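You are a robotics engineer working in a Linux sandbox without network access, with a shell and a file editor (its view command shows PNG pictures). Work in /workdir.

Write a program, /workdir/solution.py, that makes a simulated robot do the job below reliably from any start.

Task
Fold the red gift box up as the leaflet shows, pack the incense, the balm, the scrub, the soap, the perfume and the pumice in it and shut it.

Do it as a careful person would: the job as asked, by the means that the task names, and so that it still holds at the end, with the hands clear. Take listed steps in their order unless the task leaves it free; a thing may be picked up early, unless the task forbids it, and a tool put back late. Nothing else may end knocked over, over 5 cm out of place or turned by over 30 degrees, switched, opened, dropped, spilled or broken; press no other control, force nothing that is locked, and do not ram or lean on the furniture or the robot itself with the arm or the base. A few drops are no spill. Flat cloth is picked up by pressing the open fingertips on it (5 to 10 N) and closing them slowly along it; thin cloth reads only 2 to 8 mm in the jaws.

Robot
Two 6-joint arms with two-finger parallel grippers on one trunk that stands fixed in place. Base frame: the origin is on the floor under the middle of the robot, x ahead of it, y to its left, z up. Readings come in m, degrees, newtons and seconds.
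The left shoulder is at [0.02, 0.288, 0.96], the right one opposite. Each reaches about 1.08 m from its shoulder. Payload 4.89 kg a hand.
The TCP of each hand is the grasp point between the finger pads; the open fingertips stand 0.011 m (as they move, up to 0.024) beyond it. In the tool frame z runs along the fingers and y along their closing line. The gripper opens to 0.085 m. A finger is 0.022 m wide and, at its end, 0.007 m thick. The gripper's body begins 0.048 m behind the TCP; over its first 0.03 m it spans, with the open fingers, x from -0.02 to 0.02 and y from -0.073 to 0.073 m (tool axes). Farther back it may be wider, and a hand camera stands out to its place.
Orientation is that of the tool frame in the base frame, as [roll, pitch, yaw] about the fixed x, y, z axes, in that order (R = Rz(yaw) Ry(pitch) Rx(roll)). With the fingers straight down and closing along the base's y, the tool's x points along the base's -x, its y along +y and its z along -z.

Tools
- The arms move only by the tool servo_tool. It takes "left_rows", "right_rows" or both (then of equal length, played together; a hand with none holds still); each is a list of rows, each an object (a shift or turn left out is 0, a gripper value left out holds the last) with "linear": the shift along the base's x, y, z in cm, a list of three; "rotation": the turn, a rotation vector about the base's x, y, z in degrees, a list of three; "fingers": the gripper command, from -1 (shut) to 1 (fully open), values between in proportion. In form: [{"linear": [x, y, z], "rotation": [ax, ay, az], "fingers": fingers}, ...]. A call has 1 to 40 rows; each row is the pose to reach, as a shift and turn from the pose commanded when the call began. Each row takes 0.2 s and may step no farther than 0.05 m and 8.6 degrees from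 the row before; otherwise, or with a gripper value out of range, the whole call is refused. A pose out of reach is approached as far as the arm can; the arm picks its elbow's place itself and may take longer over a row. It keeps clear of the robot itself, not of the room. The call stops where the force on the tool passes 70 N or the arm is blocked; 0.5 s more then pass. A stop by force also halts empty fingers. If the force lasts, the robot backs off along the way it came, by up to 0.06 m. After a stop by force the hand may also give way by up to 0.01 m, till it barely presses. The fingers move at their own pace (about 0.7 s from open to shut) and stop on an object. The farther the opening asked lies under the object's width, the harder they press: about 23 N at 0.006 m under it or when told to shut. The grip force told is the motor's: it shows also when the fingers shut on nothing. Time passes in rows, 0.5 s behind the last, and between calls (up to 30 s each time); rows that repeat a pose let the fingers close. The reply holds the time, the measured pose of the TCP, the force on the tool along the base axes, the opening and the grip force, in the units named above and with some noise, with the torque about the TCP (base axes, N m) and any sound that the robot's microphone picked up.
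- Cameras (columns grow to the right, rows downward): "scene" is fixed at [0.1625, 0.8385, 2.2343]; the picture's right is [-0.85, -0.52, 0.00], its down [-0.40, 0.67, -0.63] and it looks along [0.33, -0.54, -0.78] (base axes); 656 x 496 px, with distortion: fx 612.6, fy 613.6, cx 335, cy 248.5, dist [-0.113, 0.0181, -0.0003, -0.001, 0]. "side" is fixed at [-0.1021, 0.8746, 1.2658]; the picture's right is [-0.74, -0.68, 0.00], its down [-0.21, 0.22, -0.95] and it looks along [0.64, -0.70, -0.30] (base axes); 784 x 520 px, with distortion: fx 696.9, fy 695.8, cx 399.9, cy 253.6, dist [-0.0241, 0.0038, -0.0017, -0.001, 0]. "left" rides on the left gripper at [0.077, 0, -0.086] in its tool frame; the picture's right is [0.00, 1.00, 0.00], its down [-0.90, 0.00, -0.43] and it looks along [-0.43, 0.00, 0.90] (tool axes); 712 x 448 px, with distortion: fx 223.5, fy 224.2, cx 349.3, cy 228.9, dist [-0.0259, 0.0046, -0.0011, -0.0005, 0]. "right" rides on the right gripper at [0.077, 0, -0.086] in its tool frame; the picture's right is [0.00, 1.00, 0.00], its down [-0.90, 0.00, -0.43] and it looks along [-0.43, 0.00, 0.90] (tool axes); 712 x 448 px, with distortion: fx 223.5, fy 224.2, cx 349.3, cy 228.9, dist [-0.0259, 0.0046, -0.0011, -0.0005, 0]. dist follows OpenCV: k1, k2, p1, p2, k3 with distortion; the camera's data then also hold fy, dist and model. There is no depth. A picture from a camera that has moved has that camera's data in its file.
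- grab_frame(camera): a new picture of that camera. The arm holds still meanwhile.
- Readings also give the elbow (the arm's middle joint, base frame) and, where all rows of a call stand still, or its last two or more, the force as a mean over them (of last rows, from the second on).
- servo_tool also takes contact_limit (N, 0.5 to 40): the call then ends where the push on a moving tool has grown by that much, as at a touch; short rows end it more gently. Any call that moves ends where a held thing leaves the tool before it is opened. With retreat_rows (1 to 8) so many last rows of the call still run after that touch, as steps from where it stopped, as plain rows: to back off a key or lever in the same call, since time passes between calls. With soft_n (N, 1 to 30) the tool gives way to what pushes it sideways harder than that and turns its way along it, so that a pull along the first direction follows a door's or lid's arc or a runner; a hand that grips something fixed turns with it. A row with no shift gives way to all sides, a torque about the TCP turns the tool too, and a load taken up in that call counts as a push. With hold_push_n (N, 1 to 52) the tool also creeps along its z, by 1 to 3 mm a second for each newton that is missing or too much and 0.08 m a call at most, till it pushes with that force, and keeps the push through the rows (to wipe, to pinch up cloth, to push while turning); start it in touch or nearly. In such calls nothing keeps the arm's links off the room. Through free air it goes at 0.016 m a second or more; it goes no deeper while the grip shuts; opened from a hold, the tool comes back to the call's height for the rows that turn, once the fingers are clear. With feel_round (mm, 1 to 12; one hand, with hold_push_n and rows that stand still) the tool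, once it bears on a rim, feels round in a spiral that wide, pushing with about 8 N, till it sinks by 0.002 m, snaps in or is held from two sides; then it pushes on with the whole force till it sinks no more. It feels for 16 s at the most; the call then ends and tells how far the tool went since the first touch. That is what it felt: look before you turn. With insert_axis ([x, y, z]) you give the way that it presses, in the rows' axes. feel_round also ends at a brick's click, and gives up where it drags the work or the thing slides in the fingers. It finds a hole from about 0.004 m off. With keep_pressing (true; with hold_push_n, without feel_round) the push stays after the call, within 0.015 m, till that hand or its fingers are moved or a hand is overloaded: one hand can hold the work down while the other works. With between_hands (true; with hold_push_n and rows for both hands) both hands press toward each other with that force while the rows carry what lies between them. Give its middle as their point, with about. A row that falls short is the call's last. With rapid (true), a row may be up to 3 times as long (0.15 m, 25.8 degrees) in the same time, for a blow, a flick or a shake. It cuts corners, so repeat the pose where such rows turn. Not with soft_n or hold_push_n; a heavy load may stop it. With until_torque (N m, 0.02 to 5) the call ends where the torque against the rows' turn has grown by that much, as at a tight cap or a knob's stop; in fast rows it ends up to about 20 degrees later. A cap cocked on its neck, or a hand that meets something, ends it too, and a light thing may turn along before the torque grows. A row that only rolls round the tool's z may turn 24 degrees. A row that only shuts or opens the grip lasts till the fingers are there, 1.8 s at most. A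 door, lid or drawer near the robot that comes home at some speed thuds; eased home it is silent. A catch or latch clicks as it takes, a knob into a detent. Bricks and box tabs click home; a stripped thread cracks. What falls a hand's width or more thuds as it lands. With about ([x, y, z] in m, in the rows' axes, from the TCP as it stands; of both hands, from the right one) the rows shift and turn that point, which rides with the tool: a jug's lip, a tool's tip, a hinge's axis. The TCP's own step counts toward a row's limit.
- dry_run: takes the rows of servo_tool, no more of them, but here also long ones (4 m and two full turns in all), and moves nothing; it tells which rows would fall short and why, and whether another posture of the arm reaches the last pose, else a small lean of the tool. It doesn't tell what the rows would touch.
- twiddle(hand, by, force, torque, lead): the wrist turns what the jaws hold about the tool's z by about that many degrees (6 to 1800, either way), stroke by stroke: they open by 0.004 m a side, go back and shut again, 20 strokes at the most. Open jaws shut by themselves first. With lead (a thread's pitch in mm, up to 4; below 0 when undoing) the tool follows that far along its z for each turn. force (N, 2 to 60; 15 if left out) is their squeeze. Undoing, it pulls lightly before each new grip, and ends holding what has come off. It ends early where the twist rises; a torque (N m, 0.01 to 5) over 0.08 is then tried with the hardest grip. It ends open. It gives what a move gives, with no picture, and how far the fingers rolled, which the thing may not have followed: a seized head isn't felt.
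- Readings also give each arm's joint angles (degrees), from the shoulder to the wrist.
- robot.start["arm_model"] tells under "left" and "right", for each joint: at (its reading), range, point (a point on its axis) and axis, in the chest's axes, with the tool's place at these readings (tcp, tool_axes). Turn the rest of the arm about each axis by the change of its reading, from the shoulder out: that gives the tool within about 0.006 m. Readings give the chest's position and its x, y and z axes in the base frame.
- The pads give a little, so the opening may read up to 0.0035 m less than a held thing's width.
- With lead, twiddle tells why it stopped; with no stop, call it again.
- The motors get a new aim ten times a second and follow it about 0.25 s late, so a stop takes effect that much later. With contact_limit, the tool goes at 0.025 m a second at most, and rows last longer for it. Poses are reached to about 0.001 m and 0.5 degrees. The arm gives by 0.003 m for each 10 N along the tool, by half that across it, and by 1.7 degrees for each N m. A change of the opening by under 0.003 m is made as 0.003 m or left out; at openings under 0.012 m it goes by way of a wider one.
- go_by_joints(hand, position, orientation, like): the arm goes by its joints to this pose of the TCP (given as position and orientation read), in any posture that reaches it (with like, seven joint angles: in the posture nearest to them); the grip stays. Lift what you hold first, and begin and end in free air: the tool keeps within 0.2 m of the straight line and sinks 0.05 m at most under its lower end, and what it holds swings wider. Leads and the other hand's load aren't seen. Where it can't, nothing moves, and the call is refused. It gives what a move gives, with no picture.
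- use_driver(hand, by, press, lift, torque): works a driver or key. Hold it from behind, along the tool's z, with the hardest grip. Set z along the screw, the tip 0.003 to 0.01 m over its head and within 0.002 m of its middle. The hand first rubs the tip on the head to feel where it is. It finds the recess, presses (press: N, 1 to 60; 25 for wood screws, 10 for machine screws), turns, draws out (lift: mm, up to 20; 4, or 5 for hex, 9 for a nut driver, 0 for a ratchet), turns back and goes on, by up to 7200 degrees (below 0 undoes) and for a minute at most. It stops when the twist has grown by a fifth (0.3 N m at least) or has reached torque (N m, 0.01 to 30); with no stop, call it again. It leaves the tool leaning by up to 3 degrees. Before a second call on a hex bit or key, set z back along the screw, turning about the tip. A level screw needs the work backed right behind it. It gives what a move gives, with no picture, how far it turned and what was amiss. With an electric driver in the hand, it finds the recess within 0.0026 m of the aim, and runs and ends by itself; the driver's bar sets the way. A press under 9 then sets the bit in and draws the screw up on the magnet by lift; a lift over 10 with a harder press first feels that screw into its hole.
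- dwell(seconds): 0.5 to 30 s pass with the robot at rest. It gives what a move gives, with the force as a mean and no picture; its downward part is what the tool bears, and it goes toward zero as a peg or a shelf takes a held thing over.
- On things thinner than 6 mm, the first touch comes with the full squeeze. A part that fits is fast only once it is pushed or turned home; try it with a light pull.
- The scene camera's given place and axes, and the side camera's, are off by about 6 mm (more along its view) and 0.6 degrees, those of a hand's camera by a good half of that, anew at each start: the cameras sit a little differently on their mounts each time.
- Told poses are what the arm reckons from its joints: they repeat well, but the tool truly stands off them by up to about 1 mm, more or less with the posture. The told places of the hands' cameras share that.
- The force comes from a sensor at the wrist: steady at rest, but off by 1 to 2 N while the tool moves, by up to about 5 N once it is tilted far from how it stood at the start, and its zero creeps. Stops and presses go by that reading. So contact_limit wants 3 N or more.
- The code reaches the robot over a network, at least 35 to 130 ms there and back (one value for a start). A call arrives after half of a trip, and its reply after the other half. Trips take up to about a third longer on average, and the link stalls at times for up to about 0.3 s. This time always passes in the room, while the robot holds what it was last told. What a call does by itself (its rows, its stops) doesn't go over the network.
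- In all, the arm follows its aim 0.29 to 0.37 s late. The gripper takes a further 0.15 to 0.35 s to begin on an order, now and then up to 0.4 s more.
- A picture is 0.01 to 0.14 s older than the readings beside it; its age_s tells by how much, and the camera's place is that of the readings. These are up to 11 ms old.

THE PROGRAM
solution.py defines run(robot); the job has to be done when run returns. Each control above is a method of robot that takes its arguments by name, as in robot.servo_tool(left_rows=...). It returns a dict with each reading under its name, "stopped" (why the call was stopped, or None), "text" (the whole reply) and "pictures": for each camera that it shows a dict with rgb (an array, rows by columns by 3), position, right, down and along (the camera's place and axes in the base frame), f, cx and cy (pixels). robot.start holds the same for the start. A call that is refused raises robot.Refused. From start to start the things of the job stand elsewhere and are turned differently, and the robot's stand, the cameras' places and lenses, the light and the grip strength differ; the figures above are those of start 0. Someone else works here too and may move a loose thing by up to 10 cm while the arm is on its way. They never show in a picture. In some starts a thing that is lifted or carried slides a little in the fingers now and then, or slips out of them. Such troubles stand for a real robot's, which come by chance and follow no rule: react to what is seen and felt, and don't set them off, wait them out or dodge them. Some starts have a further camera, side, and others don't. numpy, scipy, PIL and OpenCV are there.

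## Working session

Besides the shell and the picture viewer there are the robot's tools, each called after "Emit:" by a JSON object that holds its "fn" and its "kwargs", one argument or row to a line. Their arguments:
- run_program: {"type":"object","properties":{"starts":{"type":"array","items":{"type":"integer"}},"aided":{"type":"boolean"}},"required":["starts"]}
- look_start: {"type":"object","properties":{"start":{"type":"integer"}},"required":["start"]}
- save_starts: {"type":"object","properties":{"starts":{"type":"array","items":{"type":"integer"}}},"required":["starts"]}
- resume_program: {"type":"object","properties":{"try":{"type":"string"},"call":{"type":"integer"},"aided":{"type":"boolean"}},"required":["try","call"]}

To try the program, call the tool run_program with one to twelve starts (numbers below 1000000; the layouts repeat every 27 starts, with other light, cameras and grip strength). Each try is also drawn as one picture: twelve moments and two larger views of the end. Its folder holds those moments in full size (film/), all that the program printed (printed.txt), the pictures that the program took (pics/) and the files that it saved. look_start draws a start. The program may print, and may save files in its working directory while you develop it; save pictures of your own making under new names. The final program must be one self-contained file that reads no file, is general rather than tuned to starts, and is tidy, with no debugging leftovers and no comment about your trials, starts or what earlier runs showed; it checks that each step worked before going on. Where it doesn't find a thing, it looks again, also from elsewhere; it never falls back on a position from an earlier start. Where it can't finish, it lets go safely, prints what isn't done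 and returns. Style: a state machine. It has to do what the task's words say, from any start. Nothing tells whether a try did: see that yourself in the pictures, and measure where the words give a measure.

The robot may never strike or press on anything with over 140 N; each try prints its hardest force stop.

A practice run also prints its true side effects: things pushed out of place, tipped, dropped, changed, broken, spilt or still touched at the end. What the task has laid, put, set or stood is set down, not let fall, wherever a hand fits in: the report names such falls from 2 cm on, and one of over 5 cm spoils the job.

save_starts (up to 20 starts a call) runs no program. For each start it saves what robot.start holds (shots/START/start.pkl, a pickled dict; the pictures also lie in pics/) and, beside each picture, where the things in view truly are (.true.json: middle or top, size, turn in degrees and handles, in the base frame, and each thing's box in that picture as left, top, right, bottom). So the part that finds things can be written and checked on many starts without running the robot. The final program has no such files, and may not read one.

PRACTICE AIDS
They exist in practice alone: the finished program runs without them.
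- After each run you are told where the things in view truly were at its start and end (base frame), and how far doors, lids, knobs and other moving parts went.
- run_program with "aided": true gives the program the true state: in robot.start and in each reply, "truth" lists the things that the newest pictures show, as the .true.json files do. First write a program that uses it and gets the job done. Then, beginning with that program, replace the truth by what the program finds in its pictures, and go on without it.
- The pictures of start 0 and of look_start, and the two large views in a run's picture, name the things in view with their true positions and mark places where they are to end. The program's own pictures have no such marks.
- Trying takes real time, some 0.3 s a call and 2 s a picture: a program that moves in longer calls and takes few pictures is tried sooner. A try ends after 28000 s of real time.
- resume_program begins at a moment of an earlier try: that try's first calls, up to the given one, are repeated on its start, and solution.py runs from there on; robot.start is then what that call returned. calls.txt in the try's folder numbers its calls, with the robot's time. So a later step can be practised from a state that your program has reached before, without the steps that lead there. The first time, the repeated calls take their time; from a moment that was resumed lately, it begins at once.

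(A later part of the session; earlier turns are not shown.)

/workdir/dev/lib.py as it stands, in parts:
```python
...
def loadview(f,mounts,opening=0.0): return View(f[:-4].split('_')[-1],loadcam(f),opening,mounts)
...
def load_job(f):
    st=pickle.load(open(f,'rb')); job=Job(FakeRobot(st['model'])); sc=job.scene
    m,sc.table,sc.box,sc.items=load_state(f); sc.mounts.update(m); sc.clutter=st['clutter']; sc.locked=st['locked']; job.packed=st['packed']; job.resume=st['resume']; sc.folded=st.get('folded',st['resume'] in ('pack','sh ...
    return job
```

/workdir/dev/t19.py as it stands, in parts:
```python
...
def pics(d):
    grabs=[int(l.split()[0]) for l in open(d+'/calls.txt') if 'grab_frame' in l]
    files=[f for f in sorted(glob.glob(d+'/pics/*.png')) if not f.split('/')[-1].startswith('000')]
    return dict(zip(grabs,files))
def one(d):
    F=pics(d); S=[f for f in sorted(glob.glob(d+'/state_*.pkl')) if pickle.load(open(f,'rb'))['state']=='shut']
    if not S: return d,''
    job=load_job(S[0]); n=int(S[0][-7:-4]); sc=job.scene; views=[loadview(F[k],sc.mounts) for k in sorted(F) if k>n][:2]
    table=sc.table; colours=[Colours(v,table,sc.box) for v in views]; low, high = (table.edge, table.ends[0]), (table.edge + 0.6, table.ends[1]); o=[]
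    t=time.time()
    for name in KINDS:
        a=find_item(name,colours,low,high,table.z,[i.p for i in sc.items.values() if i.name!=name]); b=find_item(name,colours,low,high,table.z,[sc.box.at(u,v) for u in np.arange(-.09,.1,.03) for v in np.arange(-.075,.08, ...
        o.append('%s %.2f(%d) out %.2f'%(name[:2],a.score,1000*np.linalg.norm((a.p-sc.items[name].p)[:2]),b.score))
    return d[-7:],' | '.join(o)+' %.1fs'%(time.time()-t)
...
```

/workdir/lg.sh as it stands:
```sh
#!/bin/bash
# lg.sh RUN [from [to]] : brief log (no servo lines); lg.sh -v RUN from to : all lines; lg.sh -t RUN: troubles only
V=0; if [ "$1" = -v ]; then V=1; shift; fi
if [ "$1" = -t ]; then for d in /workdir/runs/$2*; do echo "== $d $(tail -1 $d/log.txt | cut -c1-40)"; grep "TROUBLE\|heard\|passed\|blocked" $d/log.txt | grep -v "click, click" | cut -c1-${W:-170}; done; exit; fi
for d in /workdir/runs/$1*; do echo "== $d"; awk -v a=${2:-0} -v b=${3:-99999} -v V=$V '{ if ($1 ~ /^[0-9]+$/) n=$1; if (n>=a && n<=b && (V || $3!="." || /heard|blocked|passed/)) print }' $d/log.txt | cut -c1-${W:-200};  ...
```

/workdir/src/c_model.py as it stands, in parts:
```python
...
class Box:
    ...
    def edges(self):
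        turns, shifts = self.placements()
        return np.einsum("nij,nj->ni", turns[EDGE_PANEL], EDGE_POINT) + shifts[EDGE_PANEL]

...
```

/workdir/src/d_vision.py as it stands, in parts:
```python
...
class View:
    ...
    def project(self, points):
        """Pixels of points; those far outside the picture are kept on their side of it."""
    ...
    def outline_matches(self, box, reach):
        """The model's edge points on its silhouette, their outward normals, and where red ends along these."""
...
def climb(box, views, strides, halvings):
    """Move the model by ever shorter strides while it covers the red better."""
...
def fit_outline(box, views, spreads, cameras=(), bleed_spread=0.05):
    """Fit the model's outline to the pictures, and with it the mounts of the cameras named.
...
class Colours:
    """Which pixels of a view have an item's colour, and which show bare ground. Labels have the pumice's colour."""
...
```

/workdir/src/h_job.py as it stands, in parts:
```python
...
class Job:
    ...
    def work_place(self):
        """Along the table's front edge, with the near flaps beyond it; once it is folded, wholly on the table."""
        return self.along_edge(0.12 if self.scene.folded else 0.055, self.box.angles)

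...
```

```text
truly, at the end (base frame, m): red gift box middle [0.753, 0.038, 0.741], turned 180.0 degrees; incense middle [0.808, 0.014, 0.754], turned 42.0 degrees; red gift box inside top [0.753, 0.036, 0.743], turned 180.0 degrees; balm middle [0.753, 0.006, 0.754], turned -3.0 degrees; scrub middle [0.7, 0.014, 0.754], turned 162.0 degrees; soap middle [0.803, 0.07, 0.753], turned 89.0 degrees; perfume middle [0.754, 0.067, 0.754], turned -90.0 degrees; pumice middle [0.705, 0.071, 0.752], turned 90.0 degrees; red gift box wall top middle [0.753, 0.117, 0.79], turned to 91.3 degrees (shut 90.0, open 0.0); red gift box front wall middle [0.753, 0.12, 0.766], turned to 89.4 degrees (shut 90.0, open 0.0); red gift box lid flap middle [0.753, 0.108, 0.77], turned to 87.0 degrees (shut 90.0, open 0.0); red gift box right front ear middle [0.68, 0.117, 0.766], turned to 89.6 degrees (shut 90.0, open 0.0); red gift box inner wall middle [0.753, 0.113, 0.766], turned to 87.9 degrees (shut 90.0, open 0.0); red gift box left front ear middle [0.825, 0.116, 0.766], turned to 89.6 degrees (shut 90.0, open 0.0)
truly, parts that move: red gift box right front ear turns from 90 (shut) to 0 (open) degrees: -0 at the start, -28.4 to 167.2 on the way, 89.6 at the end; red gift box lid flap turns from 90 (shut) to 0 (open) degrees: 0 at the start, 0 to 105.7 on the way, 87 at the end; red gift box lid turns from 90 (shut) to 0 (open) degrees: -0 at the start, -0.3 to 92.7 on the way, 92.7 at the end; red gift box right lid wing turns from 90 (shut) to 0 (open) degrees: 0 at the start, 0 to 172 on the way, 91.4 at the end; red gift box right side turns from 90 (shut) to 0 (open) degrees: 0 at the start, 0 to 147.4 on the way, 89.6 at the end; red gift box left lid wing turns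 from 90 (shut) to 0 (open) degrees: 0 at the start, 0 to 172 on the way, 93.2 at the end; red gift box inner wall turns from 90 (shut) to 0 (open) degrees: -0 at the start, -0 to 110.7 on the way, 87.9 at the end; red gift box wall top turns from 90 (shut) to 0 (open) degrees: -0 at the start, -0 to 95 on the way, 91.3 at the end
Done: the box is folded, packed and shut.

start 18: the program ran to its end; ended at 1025 s after 475 calls; force stops 0; side effects: none; picture: runs/046_start18/film.png
truly, at the start (base frame, m): red gift box middle [0.759, -0.079, 0.741], turned 180.0 degrees; incense middle [0.832, 0.234, 0.751], turned 176.0 degrees; red gift box inside top [0.758, -0.08, 0.743], turned 180.0 degrees; balm middle [0.958, 0.229, 0.751], turned 142.0 degrees; scrub middle [0.768, 0.16, 0.751], turned 143.0 degrees; soap middle [0.728, -0.611, 0.75], turned 157.0 degrees; perfume middle [0.709, -0.472, 0.751], turned 85.0 degrees; pumice middle [0.809, -0.472, 0.749], turned -106.0 degrees; red gift box right lid wing middle [0.641, -0.288, 0.741], turned to 0.0 degrees (shut 90.0, open 0.0); red gift box lid flap middle [0.756, -0.382, 0.741], turned to 0.0 degrees (shut 90.0, open 0.0); red gift box right back ear middle [0.632, -0.183, 0.741], turned to 0.0 degrees (shut 90.0, open 0.0); red gift box lid middle [0.757, -0.286, 0.741], turned to 0.0 degrees (shut 90.0, open 0.0); red gift box back wall middle [0.758, -0.185, 0.741], turned to -0.0 degrees (shut 90.0, open 0.0); red gift box right side middle [0.632, -0.078, 0.741], turned to 0.0 degrees (shut 90.0, open 0.0); red gift box left lid wing middle [0.873, -0.29, 0.741], turned to 0.0 degrees (shut 90.0, open 0.0); red gift box left back ear middle [0.884, -0.185, 0.741], turned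 to 0.0 degrees (shut 90.0, open 0.0)
truly, at the end (base frame, m): red gift box middle [0.701, 0.04, 0.741], turned -180.0 degrees; incense middle [0.756, 0.016, 0.754], turned -5.0 degrees; red gift box inside top [0.701, 0.039, 0.743], turned -180.0 degrees; balm middle [0.7, 0.007, 0.754], turned -38.0 degrees; scrub middle [0.645, 0.015, 0.754], turned -38.0 degrees; soap middle [0.749, 0.074, 0.753], turned -89.0 degrees; perfume middle [0.7, 0.069, 0.754], turned 90.0 degrees; pumice middle [0.657, 0.072, 0.752], turned -88.0 degrees; red gift box wall top middle [0.701, 0.119, 0.79], turned to 91.0 degrees (shut 90.0, open 0.0); red gift box front wall middle [0.701, 0.122, 0.766], turned to 89.4 degrees (shut 90.0, open 0.0); red gift box lid flap middle [0.701, 0.111, 0.77], turned to 87.0 degrees (shut 90.0, open 0.0); red gift box inner wall middle [0.701, 0.115, 0.766], turned to 88.2 degrees (shut 90.0, open 0.0); red gift box left front ear middle [0.773, 0.119, 0.765], turned to 89.6 degrees (shut 90.0, open 0.0); red gift box right front ear middle [0.628, 0.119, 0.766], turned to 89.6 degrees (shut 90.0, open 0.0)
truly, parts that move: red gift box right lid wing turns from 90 (shut) to 0 (open) degrees: 0 at the start, 0 to 172 on the way, 89.7 at the end; red gift box lid flap turns from 90 (shut) to 0 (open) degrees: 0 at the start, 0 to 109.2 on the way, 87 at the end; red gift box right back ear turns from 90 (shut) to 0 (open) degrees: 0 at the start, -30.1 to 165.1 on the way, 89.4 at the end; red gift box lid turns from 90 (shut) to 0 (open) degrees: 0 at the start, -2.9 to 92.6 on the way, 92.6 at the end; red gift box back wall turns from 90 (shut) to 0 (open) degrees: -0 at the start, -0.1 to 90.5 on the way, 87.4 at the end; red gift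 box right side turns from 90 (shut) to 0 (open) degrees: 0 at the start, 0 to 147.9 on the way, 89.5 at the end; red gift box left lid wing turns from 90 (shut) to 0 (open) degrees: 0 at the start, 0 to 172 on the way, 91.1 at the end; red gift box left back ear turns from 90 (shut) to 0 (open) degrees: 0 at the start, -19.2 to 168.8 on the way, 89.5 at the end
Trouble in packing the six things: the soap came down on something
Trouble in letting go: the soap came down on something
Trouble in finding the box and the six things: the soap is not in sight
Done: the box is folded, packed and shut.

start 19: the program ran to its end; ended at 988 s after 460 calls; force stops 0; side effects: none; picture: runs/046_start19/film.png
truly, at the start (base frame, m): red gift box middle [0.827, 0.004, 0.741], turned 166.0 degrees; incense middle [0.992, 0.246, 0.751], turned 44.0 degrees; red gift box inside top [0.827, 0.003, 0.743], turned 166.0 degrees; balm middle [0.643, 0.414, 0.751], turned 149.0 degrees; scrub middle [0.787, 0.406, 0.751], turned 14.0 degrees; soap middle [0.794, -0.378, 0.75], turned 30.0 degrees; perfume middle [0.871, -0.474, 0.751], turned -130.0 degrees; pumice middle [0.678, -0.383, 0.749], turned -122.0 degrees; red gift box right front ear middle [0.731, 0.139, 0.741], turned to -0.0 degrees (shut 90.0, open 0.0); red gift box lid flap middle [0.753, -0.29, 0.741], turned to 0.0 degrees (shut 90.0, open 0.0); red gift box right lid wing middle [0.663, -0.171, 0.741], turned to 0.0 degrees (shut 90.0, open 0.0); red gift box lid middle [0.777, -0.197, 0.741], turned to 0.0 degrees (shut 90.0, open 0.0); red gift box right side middle [0.705, 0.035, 0.741], turned to 0.0 degrees (shut 90.0, open 0.0); red gift box left lid wing middle [0.888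, -0.228, 0.741], turned to 0.0 degrees (shut 90.0, open 0.0); red gift box back wall middle [0.801, -0.099, 0.741], turned to -0.0 degrees (shut 90.0, open 0.0); red gift box right back ear middle [0.679, -0.067, 0.741], turned to 0.0 degrees (shut 90.0, open 0.0)
truly, at the end (base frame, m): red gift box middle [0.702, 0.039, 0.741], turned 180.0 degrees; incense middle [0.753, 0.014, 0.754], turned -136.0 degrees; red gift box inside top [0.702, 0.037, 0.743], turned 180.0 degrees; balm middle [0.7, 0.007, 0.754], turned -30.0 degrees; scrub middle [0.645, 0.014, 0.754], turned -165.0 degrees; soap middle [0.748, 0.072, 0.753], turned 90.0 degrees; perfume middle [0.699, 0.069, 0.754], turned -90.0 degrees; pumice middle [0.65, 0.073, 0.752], turned -90.0 degrees; red gift box wall top middle [0.702, 0.117, 0.79], turned to 91.2 degrees (shut 90.0, open 0.0); red gift box front wall middle [0.702, 0.121, 0.766], turned to 89.4 degrees (shut 90.0, open 0.0); red gift box lid flap middle [0.702, 0.109, 0.77], turned to 86.9 degrees (shut 90.0, open 0.0); red gift box inner wall middle [0.702, 0.113, 0.766], turned to 87.9 degrees (shut 90.0, open 0.0); red gift box left front ear middle [0.774, 0.117, 0.765], turned to 89.6 degrees (shut 90.0, open 0.0); red gift box right front ear middle [0.629, 0.117, 0.766], turned to 89.6 degrees (shut 90.0, open 0.0)
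truly, parts that move: red gift box right front ear turns from 90 (shut) to 0 (open) degrees: -0 at the start, -30.9 to 167.5 on the way, 89.6 at the end; red gift box lid flap turns from 90 (shut) to 0 (open) degrees: 0 at the start, 0 to 108.4 on the way, 86.9 at the end; red gift box right lid wing turns from 90 (shut) to 0 (open) degrees: 0 at the start, 0 to 172 on the way, 89.7 at the end; red gift box lid turns from 90 (shut) to 0 (open) degrees: 0 at the start, -0.3 to 92.7 on the way, 92.7 at the end; red gift box right side turns from 90 (shut) to 0 (open) degrees: 0 at the start, 0 to 148.2 on the way, 89.6 at the end; red gift box left lid wing turns from 90 (shut) to 0 (open) degrees: 0 at the start, 0 to 172 on the way, 94.2 at the end; red gift box back wall turns from 90 (shut) to 0 (open) degrees: -0 at the start, -0.1 to 90.5 on the way, 87.4 at the end; red gift box right back ear turns from 90 (shut) to 0 (open) degrees: 0 at the start, -30.8 to 167.1 on the way, 89.4 at the end
Trouble in packing the six things: the incense is not where it was
Done: the box is folded, packed and shut.

start 21: the program ran to its end; ended at 1040 s after 471 calls; force stops 0; side effects: none; picture: runs/046_start21/film.png
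truly, at the start (base frame, m): red gift box middle [0.784, 0.067, 0.741], turned -166.0 degrees; incense middle [0.75, 0.321, 0.751], turned 31.0 degrees; red gift box inside top [0.785, 0.065, 0.743], turned -166.0 degrees; balm middle [0.901, 0.314, 0.751], turned 108.0 degrees; scrub middle [0.762, 0.442, 0.751], turned 33.0 degrees; soap middle [0.71, -0.313, 0.75], turned -97.0 degrees; perfume middle [0.839, -0.331, 0.751], turned -43.0 degrees; pumice middle [0.842, -0.442, 0.749], turned 107.0 degrees; red gift box right lid wing middle [0.723, -0.166, 0.741], turned to 0.0 degrees (shut 90.0, open 0.0); red gift box lid flap middle [0.857, -0.228, 0.741], turned to 0.0 degrees (shut 90.0, open 0.0); red gift box inner wall middle [0.745, 0.223, 0.741], turned to -0.0 degrees (shut 90.0, open 0.0); red gift box lid middle [0.834, -0.135, 0.741], turned to 0.0 degrees (shut 90.0, open 0.0); red gift box right back ear middle [0.687, -0.066, 0.741], turned to 0.0 degrees (shut 90.0, open 0.0); red gift box right front ear middle [0.636, 0.14, 0.741], turned to -0.0 degrees (shut 90.0, open 0.0); red gift box wall top middle [0.752, 0.197, 0.741], turned to -0.0 degrees (shut 90.0, open 0.0); red gift box front wall middle [0.759, 0.17, 0.741], turned to -0.0 degrees (shut 90.0, open 0.0)
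truly, at the end (base frame, m): red gift box middle [0.752, 0.039, 0.741], turned -180.0 degrees; incense middle [0.807, 0.015, 0.754], turned -149.0 degrees; red gift box inside top [0.752, 0.037, 0.743], turned -180.0 degrees; balm middle [0.752, 0.007, 0.754], turned -72.0 degrees; scrub middle [0.699, 0.015, 0.754], turned -147.0 degrees; soap middle [0.802, 0.072, 0.753], turned -90.0 degrees; perfume middle [0.752, 0.07, 0.754], turned 90.0 degrees; pumice middle [0.703, 0.072, 0.752], turned -90.0 degrees; red gift box wall top middle [0.752, 0.117, 0.79], turned to 91.1 degrees (shut 90.0, open 0.0); red gift box front wall middle [0.752, 0.121, 0.766], turned to 89.4 degrees (shut 90.0, open 0.0); red gift box lid flap middle [0.752, 0.109, 0.77], turned to 86.9 degrees (shut 90.0, open 0.0); red gift box right front ear middle [0.68, 0.117, 0.766], turned to 89.6 degrees (shut 90.0, open 0.0); red gift box inner wall middle [0.752, 0.113, 0.766], turned to 88.0 degrees (shut 90.0, open 0.0); red gift box left front ear middle [0.824, 0.117, 0.765], turned to 89.6 degrees (shut 90.0, open 0.0)
truly, parts that move: red gift box right lid wing turns from 90 (shut) to 0 (open) degrees: 0 at the start, 0 to 172 on the way, 90 at the end; red gift box lid flap turns from 90 (shut) to 0 (open) degrees: 0 at the start, 0 to 105.4 on the way, 86.9 at the end; red gift box inner wall turns from 90 (shut) to 0 (open) degrees: -0 at the start, -0 to 111.4 on the way, 88 at the end; red gift box lid turns from 90 (shut) to 0 (open) degrees: 0 at the start, -0.3 to 92.7 on the way, 92.7 at the end; red gift box right back ear turns from 90 (shut) to 0 (open) degrees: 0 at the start, -33.3 to 166.4 on the way, 89.4 at the end; red gift box right front ear turns from 90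 (shut) to 0 (open) degrees: -0 at the start, -33.3 to 166 on the way, 89.6 at the end; red gift box wall top turns from 90 (shut) to 0 (open) degrees: -0 at the start, -0 to 95.1 on the way, 91.1 at the end; red gift box front wall turns from 90 (shut) to 0 (open) degrees: -0 at the start, -0 to 90.5 on the way, 89.4 at the end
Done: the box is folded, packed and shut.

start 22: the program ran to its end; ended at 1005 s after 445 calls; force stops 0; side effects: none; picture: runs/046_start22/film.png
truly, at the start (base frame, m): red gift box middle [0.747, -0.129, 0.741], turned 147.0 degrees; incense middle [0.851, 0.198, 0.751], turned 19.0 degrees; red gift box inside top [0.746, -0.13, 0.743], turned 147.0 degrees; balm middle [0.672, 0.179, 0.751], turned -76.0 degrees; scrub middle [0.925, 0.093, 0.751], turned 23.0 degrees; soap middle [0.74, -0.522, 0.75], turned 115.0 degrees; perfume middle [0.867, -0.381, 0.751], turned 138.0 degrees; pumice middle [0.902, -0.523, 0.749], turned -99.0 degrees; red gift box lid flap middle [0.583, -0.384, 0.741], turned to 0.0 degrees (shut 90.0, open 0.0); red gift box right lid wing middle [0.536, -0.243, 0.741], turned to 0.0 degrees (shut 90.0, open 0.0); red gift box lid middle [0.635, -0.303, 0.741], turned to -0.0 degrees (shut 90.0, open 0.0); red gift box right front ear middle [0.699, 0.03, 0.741], turned to -0.0 degrees (shut 90.0, open 0.0); red gift box right side middle [0.641, -0.061, 0.741], turned to 0.0 degrees (shut 90.0, open 0.0); red gift box right back ear middle [0.584, -0.15, 0.741], turned to 0.0 degrees (shut 90.0, open 0.0); red gift box left lid wing middle [0.731, -0.368, 0.741], turned to 0.0 degrees (shut 90.0, open 0.0); red gift box back wall middle [0.69, -0.218, 0.741], turned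 to -0.0 degrees (shut 90.0, open 0.0)
truly, at the end (base frame, m): red gift box middle [0.701, 0.039, 0.741], turned -180.0 degrees; incense middle [0.756, 0.016, 0.754], turned -159.0 degrees; red gift box inside top [0.701, 0.038, 0.743], turned -180.0 degrees; balm middle [0.7, 0.007, 0.754], turned 104.0 degrees; scrub middle [0.645, 0.014, 0.754], turned -156.0 degrees; soap middle [0.749, 0.073, 0.753], turned -89.0 degrees; perfume middle [0.7, 0.069, 0.754], turned -90.0 degrees; pumice middle [0.652, 0.072, 0.752], turned -89.0 degrees; red gift box wall top middle [0.701, 0.118, 0.79], turned to 92.2 degrees (shut 90.0, open 0.0); red gift box front wall middle [0.701, 0.121, 0.766], turned to 89.4 degrees (shut 90.0, open 0.0); red gift box lid flap middle [0.701, 0.11, 0.77], turned to 87.0 degrees (shut 90.0, open 0.0); red gift box inner wall middle [0.701, 0.114, 0.766], turned to 87.0 degrees (shut 90.0, open 0.0); red gift box left front ear middle [0.773, 0.118, 0.765], turned to 89.6 degrees (shut 90.0, open 0.0); red gift box right front ear middle [0.629, 0.117, 0.766], turned to 89.6 degrees (shut 90.0, open 0.0)
truly, parts that move: red gift box lid flap turns from 90 (shut) to 0 (open) degrees: 0 at the start, 0 to 108 on the way, 87 at the end; red gift box right lid wing turns from 90 (shut) to 0 (open) degrees: 0 at the start, 0 to 172 on the way, 90.3 at the end; red gift box lid turns from 90 (shut) to 0 (open) degrees: -0 at the start, -0.2 to 92.7 on the way, 92.7 at the end; red gift box right front ear turns from 90 (shut) to 0 (open) degrees: -0 at the start, -32.4 to 167.1 on the way, 89.6 at the end; red gift box right side turns from 90 (shut) to 0 (open) degrees: 0 at the start, 0 to 148.5 on the way, 89.7 at the end; red gift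 box right back ear turns from 90 (shut) to 0 (open) degrees: 0 at the start, -32.4 to 165.9 on the way, 89.4 at the end; red gift box left lid wing turns from 90 (shut) to 0 (open) degrees: 0 at the start, 0 to 172 on the way, 94 at the end; red gift box back wall turns from 90 (shut) to 0 (open) degrees: -0 at the start, -0.2 to 90.5 on the way, 87.4 at the end
Done: the box is folded, packed and shut.

start 26: the program ran to its end; ended at 1053 s after 453 calls; force stops 0; side effects: none; picture: runs/046_start26/film.png
truly, at the start (base frame, m): red gift box middle [0.796, 0.051, 0.741], turned 159.0 degrees; incense middle [0.664, 0.354, 0.751], turned -37.0 degrees; red gift box inside top [0.795, 0.05, 0.743], turned 159.0 degrees; balm middle [1.012, 0.282, 0.751], turned -62.0 degrees; scrub middle [0.922, 0.271, 0.751], turned -112.0 degrees; soap middle [0.677, -0.453, 0.75], turned 172.0 degrees; perfume middle [0.943, -0.284, 0.751], turned 120.0 degrees; pumice middle [0.791, -0.333, 0.749], turned -49.0 degrees; red gift box right front ear middle [0.717, 0.197, 0.741], turned to -0.0 degrees (shut 90.0, open 0.0); red gift box inner wall middle [0.854, 0.202, 0.741], turned to -0.0 degrees (shut 90.0, open 0.0); red gift box wall top middle [0.844, 0.177, 0.741], turned to -0.0 degrees (shut 90.0, open 0.0); red gift box lid flap middle [0.687, -0.232, 0.741], turned to 0.0 degrees (shut 90.0, open 0.0); red gift box front wall middle [0.834, 0.151, 0.741], turned to -0.0 degrees (shut 90.0, open 0.0); red gift box right side middle [0.678, 0.097, 0.741], turned to 0.0 degrees (shut 90.0, open 0.0); red gift box lid middle [0.722, -0.142, 0.741], turned to 0.0 degrees (shut 90.0, open 0.0); red gift box right lid wing middle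 [0.612, -0.103, 0.741], turned to 0.0 degrees (shut 90.0, open 0.0)
truly, at the end (base frame, m): red gift box middle [0.702, 0.04, 0.741], turned -180.0 degrees; incense middle [0.758, 0.017, 0.754], turned 143.0 degrees; red gift box inside top [0.702, 0.038, 0.743], turned -180.0 degrees; balm middle [0.702, 0.009, 0.754], turned -2.0 degrees; scrub middle [0.647, 0.017, 0.754], turned 68.0 degrees; soap middle [0.75, 0.075, 0.753], turned -90.0 degrees; perfume middle [0.701, 0.071, 0.754], turned -90.0 degrees; pumice middle [0.652, 0.073, 0.752], turned 90.0 degrees; red gift box wall top middle [0.701, 0.118, 0.79], turned to 92.2 degrees (shut 90.0, open 0.0); red gift box front wall middle [0.701, 0.122, 0.766], turned to 89.4 degrees (shut 90.0, open 0.0); red gift box lid flap middle [0.701, 0.11, 0.77], turned to 87.0 degrees (shut 90.0, open 0.0); red gift box inner wall middle [0.701, 0.115, 0.766], turned to 87.0 degrees (shut 90.0, open 0.0); red gift box left front ear middle [0.773, 0.118, 0.765], turned to 89.6 degrees (shut 90.0, open 0.0); red gift box right front ear middle [0.629, 0.118, 0.766], turned to 89.6 degrees (shut 90.0, open 0.0)
truly, parts that move: red gift box right front ear turns from 90 (shut) to 0 (open) degrees: -0 at the start, -31.3 to 166.8 on the way, 89.6 at the end; red gift box inner wall turns from 90 (shut) to 0 (open) degrees: -0 at the start, -0 to 111 on the way, 87 at the end; red gift box wall top turns from 90 (shut) to 0 (open) degrees: -0 at the start, -0 to 94.9 on the way, 92.2 at the end; red gift box lid flap turns from 90 (shut) to 0 (open) degrees: 0 at the start, 0 to 106.4 on the way, 87 at the end; red gift box front wall turns from 90 (shut) to 0 (open) degrees: -0 at the start, -0 to 90.7 on the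 way, 89.4 at the end; red gift box right side turns from 90 (shut) to 0 (open) degrees: 0 at the start, 0 to 148.2 on the way, 89.7 at the end; red gift box lid turns from 90 (shut) to 0 (open) degrees: 0 at the start, -0.2 to 92.7 on the way, 92.7 at the end; red gift box right lid wing turns from 90 (shut) to 0 (open) degrees: 0 at the start, 0 to 172 on the way, 90.3 at the end
Done: the box is folded, packed and shut.
```

```bash
cd /workdir && cp -r src bak/src6; for s in 12 19; do echo "== $s"; W=220 ./lg.sh -v 046_start$s | grep -B12 -A8 TROUBLE | cut -c1-190; done; echo; W=220 ./lg.sh -v 046_start18 | grep -B12 -A22 "TROUBLE pack" | cut -c1-200
```

```text
== 12
  38    84   . lean_on<press l F[ 2. -1.  8.] w0.0  
  39    85   . lean_on<press l F[ 2. -1. 10.] w0.0  
  40    89   . over<drag r F[-0. -1.  0.] w0.0  
  41    90   . touch<press r F[-0. -0.  1.] w0.0 box[0.79, 0.013, 0.742] 172.0 row 5 (right hand): TOUCH as muc
  42    92   . press_again<touch l F[ 3. -2. 11.] w0.0 box[0.79, 0.013, 0.741] 172.0 
  43    93   . lean_on<press r F[ 3. -1.  5.] w0.0  
  44    95   . lean_on<press r F[ 2. -0.  8.] w0.0  
  45    96   . lean_on<press r F[2. 0. 8.] w0.0  
  46    98   . lean_on<press r F[ 3.  0. 10.] w0.0  
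  47   103   . slide<drag l F[-6. -1. 11.] w0.0 r F[-4.  1. 10.] w0.0 box[0.646, 0.039, 0.742] 179.0 
  48   104   . drag<align l F[-1. -1. -1.] w0.0 r F[ 0. -0.  0.] w0.0 box[0.644, 0.039, 0.742] 179.0 
  49   108   . views_from<locate l F[-0.  0. -0.] w0.0 r F[ 0. -0. -0.] w0.0  
  51   108 TROUBLE align the box's outline is not where the red is -> align
  51   108 STATE -> calibrate 
  52   113   . views_from<calibrate l F[-0. -0. -0.] w0.0 r F[-0. -0.  0.] w0.0  
  55   117   . views_from<calibrate l F[-1. -0. -0.] w0.0 r F[-0. -1.  0.] w0.0  
  58   122   . views_from<calibrate l F[-2. -0. -1.] w0.0 r F[-0. -0.  0.] w0.0  
  59   126   . views_from<calibrate l F[-1.  0. -1.] w0.0 r F[ 0.  0. -0.] w0.0  
  62   129   . views_from<calibrate l F[-0. -0. -0.] w0.0 r F[-0. -0.  0.] w0.0  
  65   134   . overview<calibrate l F[-1.  0. -0.] w0.0 r F[-0. -0. -0.] w0.0  
  68   139   . views_from<locate l F[-1.  0. -1.] w0.0 r F[-0. -0. -0.] w0.0  
== 19
 302   657   . touch<tow l F[-0.  1. -0.] w34.7  
 303   659   . grip<tow l F[-0.  1. -0.] w9.5 box[0.645, 0.039, 0.742] -179.0 
 304   660   . tow<align l F[-0.  1. -0.] w9.5  
 305   662   . slide<tow l F[ 0.  1. -0.] w9.5 box[0.701, 0.039, 0.742] -180.0 
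 306   663   . grip<tow l F[ 0.  1. -0.] w34.7 box[0.701, 0.039, 0.741] -180.0 wt=92 iw=88 
 307   665   . tow<align l F[-0. -0. -1.] w34.7  
 308   668   . overview<locate l F[-1.  1. -0.] w0.0 r F[-0.  0. -0.] w0.0  
 310   668 track 2 [0.699  0.0374 0.7402] -89.8 err [-2.  -1.8  0.2] 0.15 n287 mv 3.5 back wall=32/39 
 310   668 STATE -> pack 
 311   674   . hover<pack l F[-1. -1.  1.] w67.7  
 312   674 sight None uv None 0.7s
 313   679   . touch<withdraw l F[-1. -1. -0.] w67.7  
 313   679 TROUBLE pack the incense is not where it was -> survey
 314   684   . overview<survey l F[-1.  0. -0.] w0.0 r F[-0.  1. -0.] w0.0  
 316   684 track 2 [0.6987 0.0373 0.7402] -89.9 err [-2.3 -2.   0.2] 0.08 n300 mv 0.6 back wall=32/39 
 317   687   . overview<survey l F[-1.  1.  0.] w0.0 r F[-1.  0. -0.] w0.0  
 319   687 track 2 [0.6991 0.0387 0.7402] -89.5 err [-1.9 -0.5  0.2] 0.50 n219 mv 2.8 back wall=32/39 
 320   687 items 11.0s table 0.7402 0.581 [-0.598  0.595] 
           balm [0.641 0.414 0.74 ] 0 s0.77 err [-2. -0.] 0 
           scrub [0.797 0.403 0.74 ] 0 s0.66 err [10. -3.] 0 
           soap [ 0.794 -0.38   0.74 ] 32 s0.59 err [ 0. -2.] 2 

 372   799 sight soap [ 0.729 -0.611  0.741] 158 s0.80 err [1. 0.] 0 uv [-0.028  0.648  0.   ] 0.7s
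 372   799 hover soap (Grasp(hand='right', spin=0, lean=-10, width=0.036, upright=True), 0.022) 2.6s
 372   799 slot (array([-0.049, -0.034,  0.003]), -90) 0.1s
 373   801   . take<pack r F[ 1.  1. -0.] w58.2  
 374   804   . touch<take r F[1. 1. 0.] w58.2  
 375   806   . grip<take r F[1. 1. 0.] w35.8  
 376   807   . take<pack r F[1. 1. 0.] w35.8  
 377   808   . take<pack r F[ 1.  0. -1.] w35.8 soap[0.728, -0.611, 0.78] 
 378   814   . set_down<pack r F[ 0. -0. -0.] w35.8 soap[0.749, 0.07, 0.8] 
 379   817   . touch<set_down r F[ 1. -0.  0.] w35.8 soap[0.748, 0.07, 0.757] row 11 (right hand): TOUCH as mu
 380   824   . set_down<withdraw r F[ 0.  1. -1.] w35.8 soap[0.728, -0.611, 0.771] 
 381   826   . touch<set_down r F[0. 1. 0.] w35.8 soap[0.728, -0.611, 0.754] row 6 (right hand): TOUCH as muc
 381   826 TROUBLE pack the soap came down on something -> survey
 382   831   . overview<survey l F[-0. -0. -0.] w0.0 r F[ 1.  0. -0.] w35.8 soap[0.722, -0.3, 1.129] 
 384   831 track 2 [0.6992 0.0381 0.7411] -90.0 err [-1.8 -2.1  1.1] 0.04 n281 mv 0.8  2.1s
 385   834   . overview<survey l F[-1. -0. -1.] w0.0 r F[ 0.  0. -1.] w35.8 soap[0.802, -0.19, 1.068] 
 387   834 track 2 [0.7005 0.0384 0.7411] -89.8 err [-0.5 -1.8  1.1] 0.20 n222 mv 2.2  
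 389   839   . grip<withdraw r F[ 0.  1. -0.] w47.7 box[0.701, 0.042, 0.741] -180.0 lid=-3 soap[0.826, -0.312, 0.75] 
 389   839 TROUBLE survey the soap is not in sight -> survey
 390   842   . overview<survey l F[-0. -1. -1.] w0.0 r F[0. 1. 0.] w0.0  
 392   842 track 2 [0.7012 0.039  0.7411] -90.3 err [ 0.4 -2.8  1.1] -0.60 n189 mv 1.7  
 393   845   . overview<survey l F[-1. -0. -0.] w0.0 r F[ 1.  1. -0.] w0.0  
 395   845 track 2 [0.6992 0.0398 0.7411] -90.0 err [-1.6 -2.   1.1] -0.32 n207 mv 2.5  
 396   845 items 9.0s table 0.7411 0.582 [-0.703  0.498] 
           balm [0.699 0.007 0.744] 0 s0.78 err [-1. -2.] 0 
           scrub [0.645 0.014 0.744] 0 s0.89 err [ 1. -3.] 0 
           incense [0.756 0.015 0.744] 0 s0.87 err [ 1. -2.] 0 
           soap [ 0.828 -0.312  0.741] 60 s0.71 err [ 2. -0.] -1 
           perfume [ 0.71  -0.473  0.741] 86 s0.60 err [ 1. -1.] 0 
           pumice [ 0.809 -0.472  0.741] 75 s0.86 err [-0.  0.] 1
 396   845 STATE -> align {'left': [6.2, -1.0, -0.5, 1.4, 1.6, 0.4], 'right': [2.3, -1.9, 2.0, -0.5, -0.4, 4.0]}
 396   845 STATE -> pack 
 397   856   . overview<locate l F[ 0. -1. -0.] w0.0 r F[ 1.  0. -0.] w0.0  
 399   856 track 2 [0.6991 0.0391 0.7411] -89.9 err [-1.7 -2.7  1.1] -0.26 n288 mv 0.7  
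 400   860   . hover<pack r F[ 0.  0. -0.] w57.6 bw=18 
```

```bash
cd /workdir/runs/046_start18 && sed -n 376,383p calls.txt | cut -c1-260; cd /workdir/dev; python3 - <<'P'
from t19 import *
F=pics('/workdir/runs/046_start18'); G=pics('/workdir/runs/046_start19'); H=pics('/workdir/runs/046_start12')
print(F[384],G[312],H[50],H[51])
a=[cv2.imread(f) for f in (F[384],G[312],H[50],H[51])]
cv2.imwrite('/tmp/a.png',np.vstack([np.hstack(a[:2]),np.hstack(a[2:])]))
P
../lg.sh 046_start19 280 325 | cut -c1-150
```

```text
376 806.8 s servo_tool
377 807.9 s servo_tool
378 814.5 s servo_tool
379 817.3 s servo_tool
380 824.1 s servo_tool
381 825.9 s servo_tool
382 830.7 s servo_tool
383 830.8 s grab_frame
/workdir/runs/046_start18/pics/433_right.png /workdir/runs/046_start19/pics/356_left.png /workdir/runs/046_start12/pics/065_left.png /workdir/runs/046_start12/pics/066_right.png
== /workdir/runs/046_start19
 280   594 track 2 [0.6437 0.039  0.7402] -89.6 err [ 0.2 -1.3  0.2] -0.09 n118 mv 0.3 flap=53/51 
 280   594 STATE -> back_wall 
 284   602 track 1 [0.6429 0.0393 0.7402] -89.5 err [-0.5 -0.7  0.2] 0.08 n41 mv 1.0  
 293   636 track 2 [0.6422 0.0396 0.7402] -88.9 err [-2.9 -1.7  0.2] 0.21 n223 mv 2.0 back wall=32/39 
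 293   636 STATE -> survey 
 296   638 track 2 [0.6422 0.0394 0.7402] -88.9 err [-3.  -1.8  0.2] 0.21 n228 mv 0.2 back wall=32/39 
 299   641 track 2 [0.6442 0.0402 0.7402] -89.4 err [-0.6 -0.9  0.2] -0.00 n135 mv 2.8 back wall=32/39 
 300   641 items 9.7s table 0.7402 0.581 [-0.598  0.595] 
           balm [0.641 0.414 0.74 ] 0 s0.76 err [-2. -0.] 0 
           scrub [0.797 0.403 0.74 ] 0 s0.65 err [10. -3.] 0 
           soap [ 0.794 -0.381  0.74 ] 30 s0.66 err [ 0. -3.] 0 
           perfume [ 0.87  -0.476  0.74 ] 52 s0.49 err [-1. -2.] 2 
           incense [1.005 0.243 0.74 ] 0 s0.88 err [13. -3.] 0 
           pumice [ 0.677 -0.385  0.74 ] 57 s0.74 err [-1. -2.] -1
 300   641 STATE -> align {'left': [0.9, -0.4, 1.7, -1.3, 2.1, -4.8], 'right': [2.6, -2.5, 5.0, -1.4, 1.4, -1.6]}
 310   668 track 2 [0.699  0.0374 0.7402] -89.8 err [-2.  -1.8  0.2] 0.15 n287 mv 3.5 back wall=32/39 
 310   668 STATE -> pack 
 312   674 sight None uv None 0.7s
 313   679 TROUBLE pack the incense is not where it was -> survey
 316   684 track 2 [0.6987 0.0373 0.7402] -89.9 err [-2.3 -2.   0.2] 0.08 n300 mv 0.6 back wall=32/39 
 319   687 track 2 [0.6991 0.0387 0.7402] -89.5 err [-1.9 -0.5  0.2] 0.50 n219 mv 2.8 back wall=32/39 
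 320   687 items 11.0s table 0.7402 0.581 [-0.598  0.595] 
           balm [0.641 0.414 0.74 ] 0 s0.77 err [-2. -0.] 0 
           scrub [0.797 0.403 0.74 ] 0 s0.66 err [10. -3.] 0 
           soap [ 0.794 -0.38   0.74 ] 32 s0.59 err [ 0. -2.] 2 
           perfume [ 0.871 -0.476  0.74 ] 50 s0.50 err [-0. -2.] -0 
           incense [1.005 0.243 0.74 ] 0 s0.88 err [13. -3.] 0 
           pumice [ 0.677 -0.385  0.74 ] 57 s0.75 err [-1. -2.] -1
 320   687 STATE -> align {'left': [0.9, -0.4, 1.7, -1.3, 2.1, -4.8], 'right': [2.6, -2.5, 5.0, -1.4, 1.4, -1.6]}
 320   687 STATE -> pack 
 323   700 track 2 [0.6988 0.0371 0.7402] -89.9 err [-2.2 -2.2  0.2] 0.11 n294 mv 2.8 back wall=32/39 
 325   706 sight incense [0.992 0.246 0.74 ] 0 s0.50 err [-0. -0.] 0 uv [-0.293 -0.208  0.   ] 0.7s
```

View /tmp/a.png

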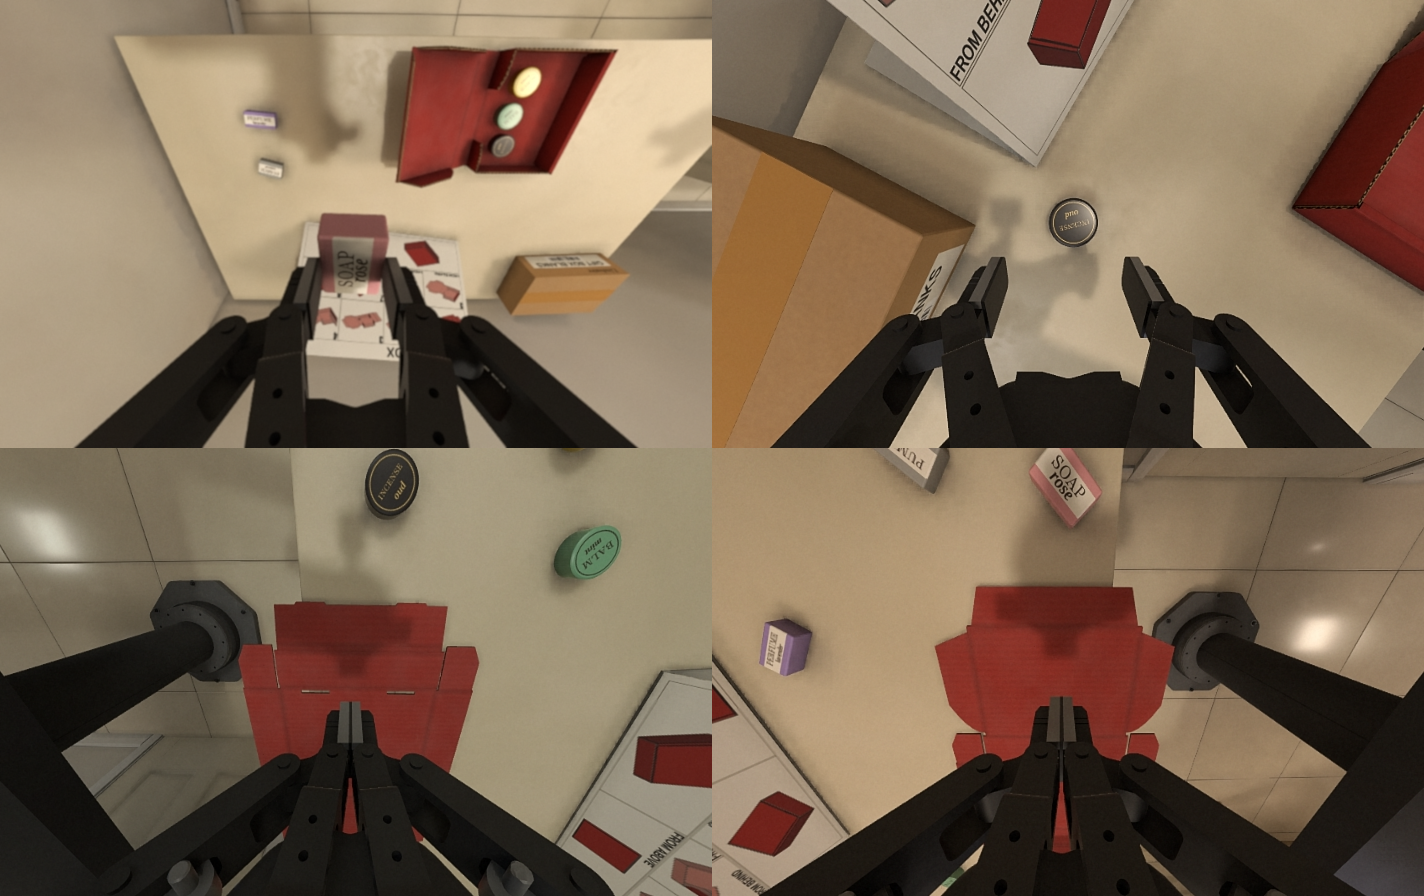

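```bash
cd /workdir/dev; cat > t20.py <<'P'
from t19 import *
d='/workdir/runs/046_start12'; H=pics(d); S=[f for f in sorted(glob.glob(d+'/state_*.pkl')) if int(f[-7:-4])<49]
job=load_job(S[-1]); sc=job.scene; sc.box=job.work_place(); views=[loadview(H[k],sc.mounts) for k in (50,51)]
print(sc.box.origin,sc.box.heading)
for b0 in (sc.box,climb(sc.box, views, {"x": 0.02, "y": 0.02, "heading": 5}, 3)):
  for bs in (0.05,0.5):
    b,n=fit_outline(b0,views,{"x": 0.01, "y": 0.01, "heading": 2},bleed_spread=bs); print(b0.origin,bs,n,b.origin,b.heading)
for v in views:
    idx,nrm,found=v.outline_matches(b,12); r=np.sum((v.project(b.edges()[idx])-found)*nrm,axis=1); print(v.camera,len(r),np.percentile(r,[5,25,50,75,95]).round(1))
d='/workdir/runs/046_start19'; G=pics(d); job=load_job(d+'/state_310.pkl'); sc=job.scene; v=loadview(G[312],sc.mounts,0.067); c=Colours(v,sc.table,sc.box)
p=v.project(np.array([0.992,0.246,0.762])).round().astype(int); print(p); 
for dy in (-18,-10,0,10,18,32): print(dy,[v.rgb[p[1]+dy,p[0]+dx].round().tolist() for dx in (-40,-14,0,14,40)])
crop=lambda a: cv2.resize(a[p[1]-80:p[1]+80,p[0]-80:p[0]+80],None,fx=3,fy=3)
cv2.imwrite('/tmp/a.png',np.hstack([crop(np.uint8(v.rgb[...,::-1].clip(0,255)))]+[crop(np.uint8(255*c.masks[k])[...,None].repeat(3,2)) for k in ('incense','bare')]))
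P
python3 t20.py; grep -h "STATE -> align {" ../runs/046_start12/log.txt | head -3; grep -h track ../runs/04[56]_*/log.txt | grep -o " n[0-9]* " | tr -d 'n ' | sort -n | head -20 | tr '\n' ' '
```

```text
[0.6348 0.04   0.7402] -90.0
[0.6348 0.04   0.7402] 0.05 36 [0.6408 0.0372 0.7402] -90.84343282421003
[0.6348 0.04   0.7402] 0.5 41 [0.6434 0.0361 0.7402] -89.50280486492649
[0.6448 0.035  0.7402] 0.05 36 [0.6431 0.036  0.7402] -89.6425872970325
[0.6448 0.035  0.7402] 0.5 42 [0.6434 0.0361 0.7402] -89.49565763506592
left 84 [-4.5 -3.3 -1.8  2.6  5. ]
right 83 [-5.8 -4.8 -3.4 -2.5 -0.2]
[360 222]
-18 [[180.0, 162.0, 133.0], [47.0, 40.0, 32.0], [112.0, 101.0, 87.0], [122.0, 111.0, 98.0], [178.0, 160.0, 132.0]]
-10 [[181.0, 162.0, 133.0], [74.0, 66.0, 56.0], [159.0, 140.0, 111.0], [163.0, 151.0, 136.0], [185.0, 166.0, 138.0]]
0 [[177.0, 160.0, 130.0], [71.0, 66.0, 60.0], [106.0, 96.0, 82.0], [152.0, 137.0, 117.0], [184.0, 166.0, 137.0]]
10 [[181.0, 162.0, 133.0], [68.0, 60.0, 52.0], [83.0, 76.0, 70.0], [112.0, 104.0, 94.0], [178.0, 160.0, 131.0]]
18 [[185.0, 165.0, 137.0], [76.0, 67.0, 59.0], [74.0, 66.0, 58.0], [73.0, 64.0, 53.0], [180.0, 162.0, 132.0]]
32 [[191.0, 171.0, 143.0], [159.0, 143.0, 118.0], [132.0, 119.0, 99.0], [135.0, 120.0, 99.0], [187.0, 168.0, 138.0]]
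  33    63 STATE -> align {}
  70   139 STATE -> align {'left': [-0.1, -4.2, 0.2, 0.6, -0.2, -3.4], 'right': [2.2, 2.0, 2.4, 0.6, 4.7, 9.5]}
 295   654 STATE -> align {'left': [-0.1, -4.2, 0.2, 0.6, -0.2, -3.4], 'right': [2.2, 2.0, 2.4, 0.6, 4.7, 9.5]}
26 34 34 37 38 38 39 41 41 42 43 44 44 45 45 45 46 47 48 48 
```

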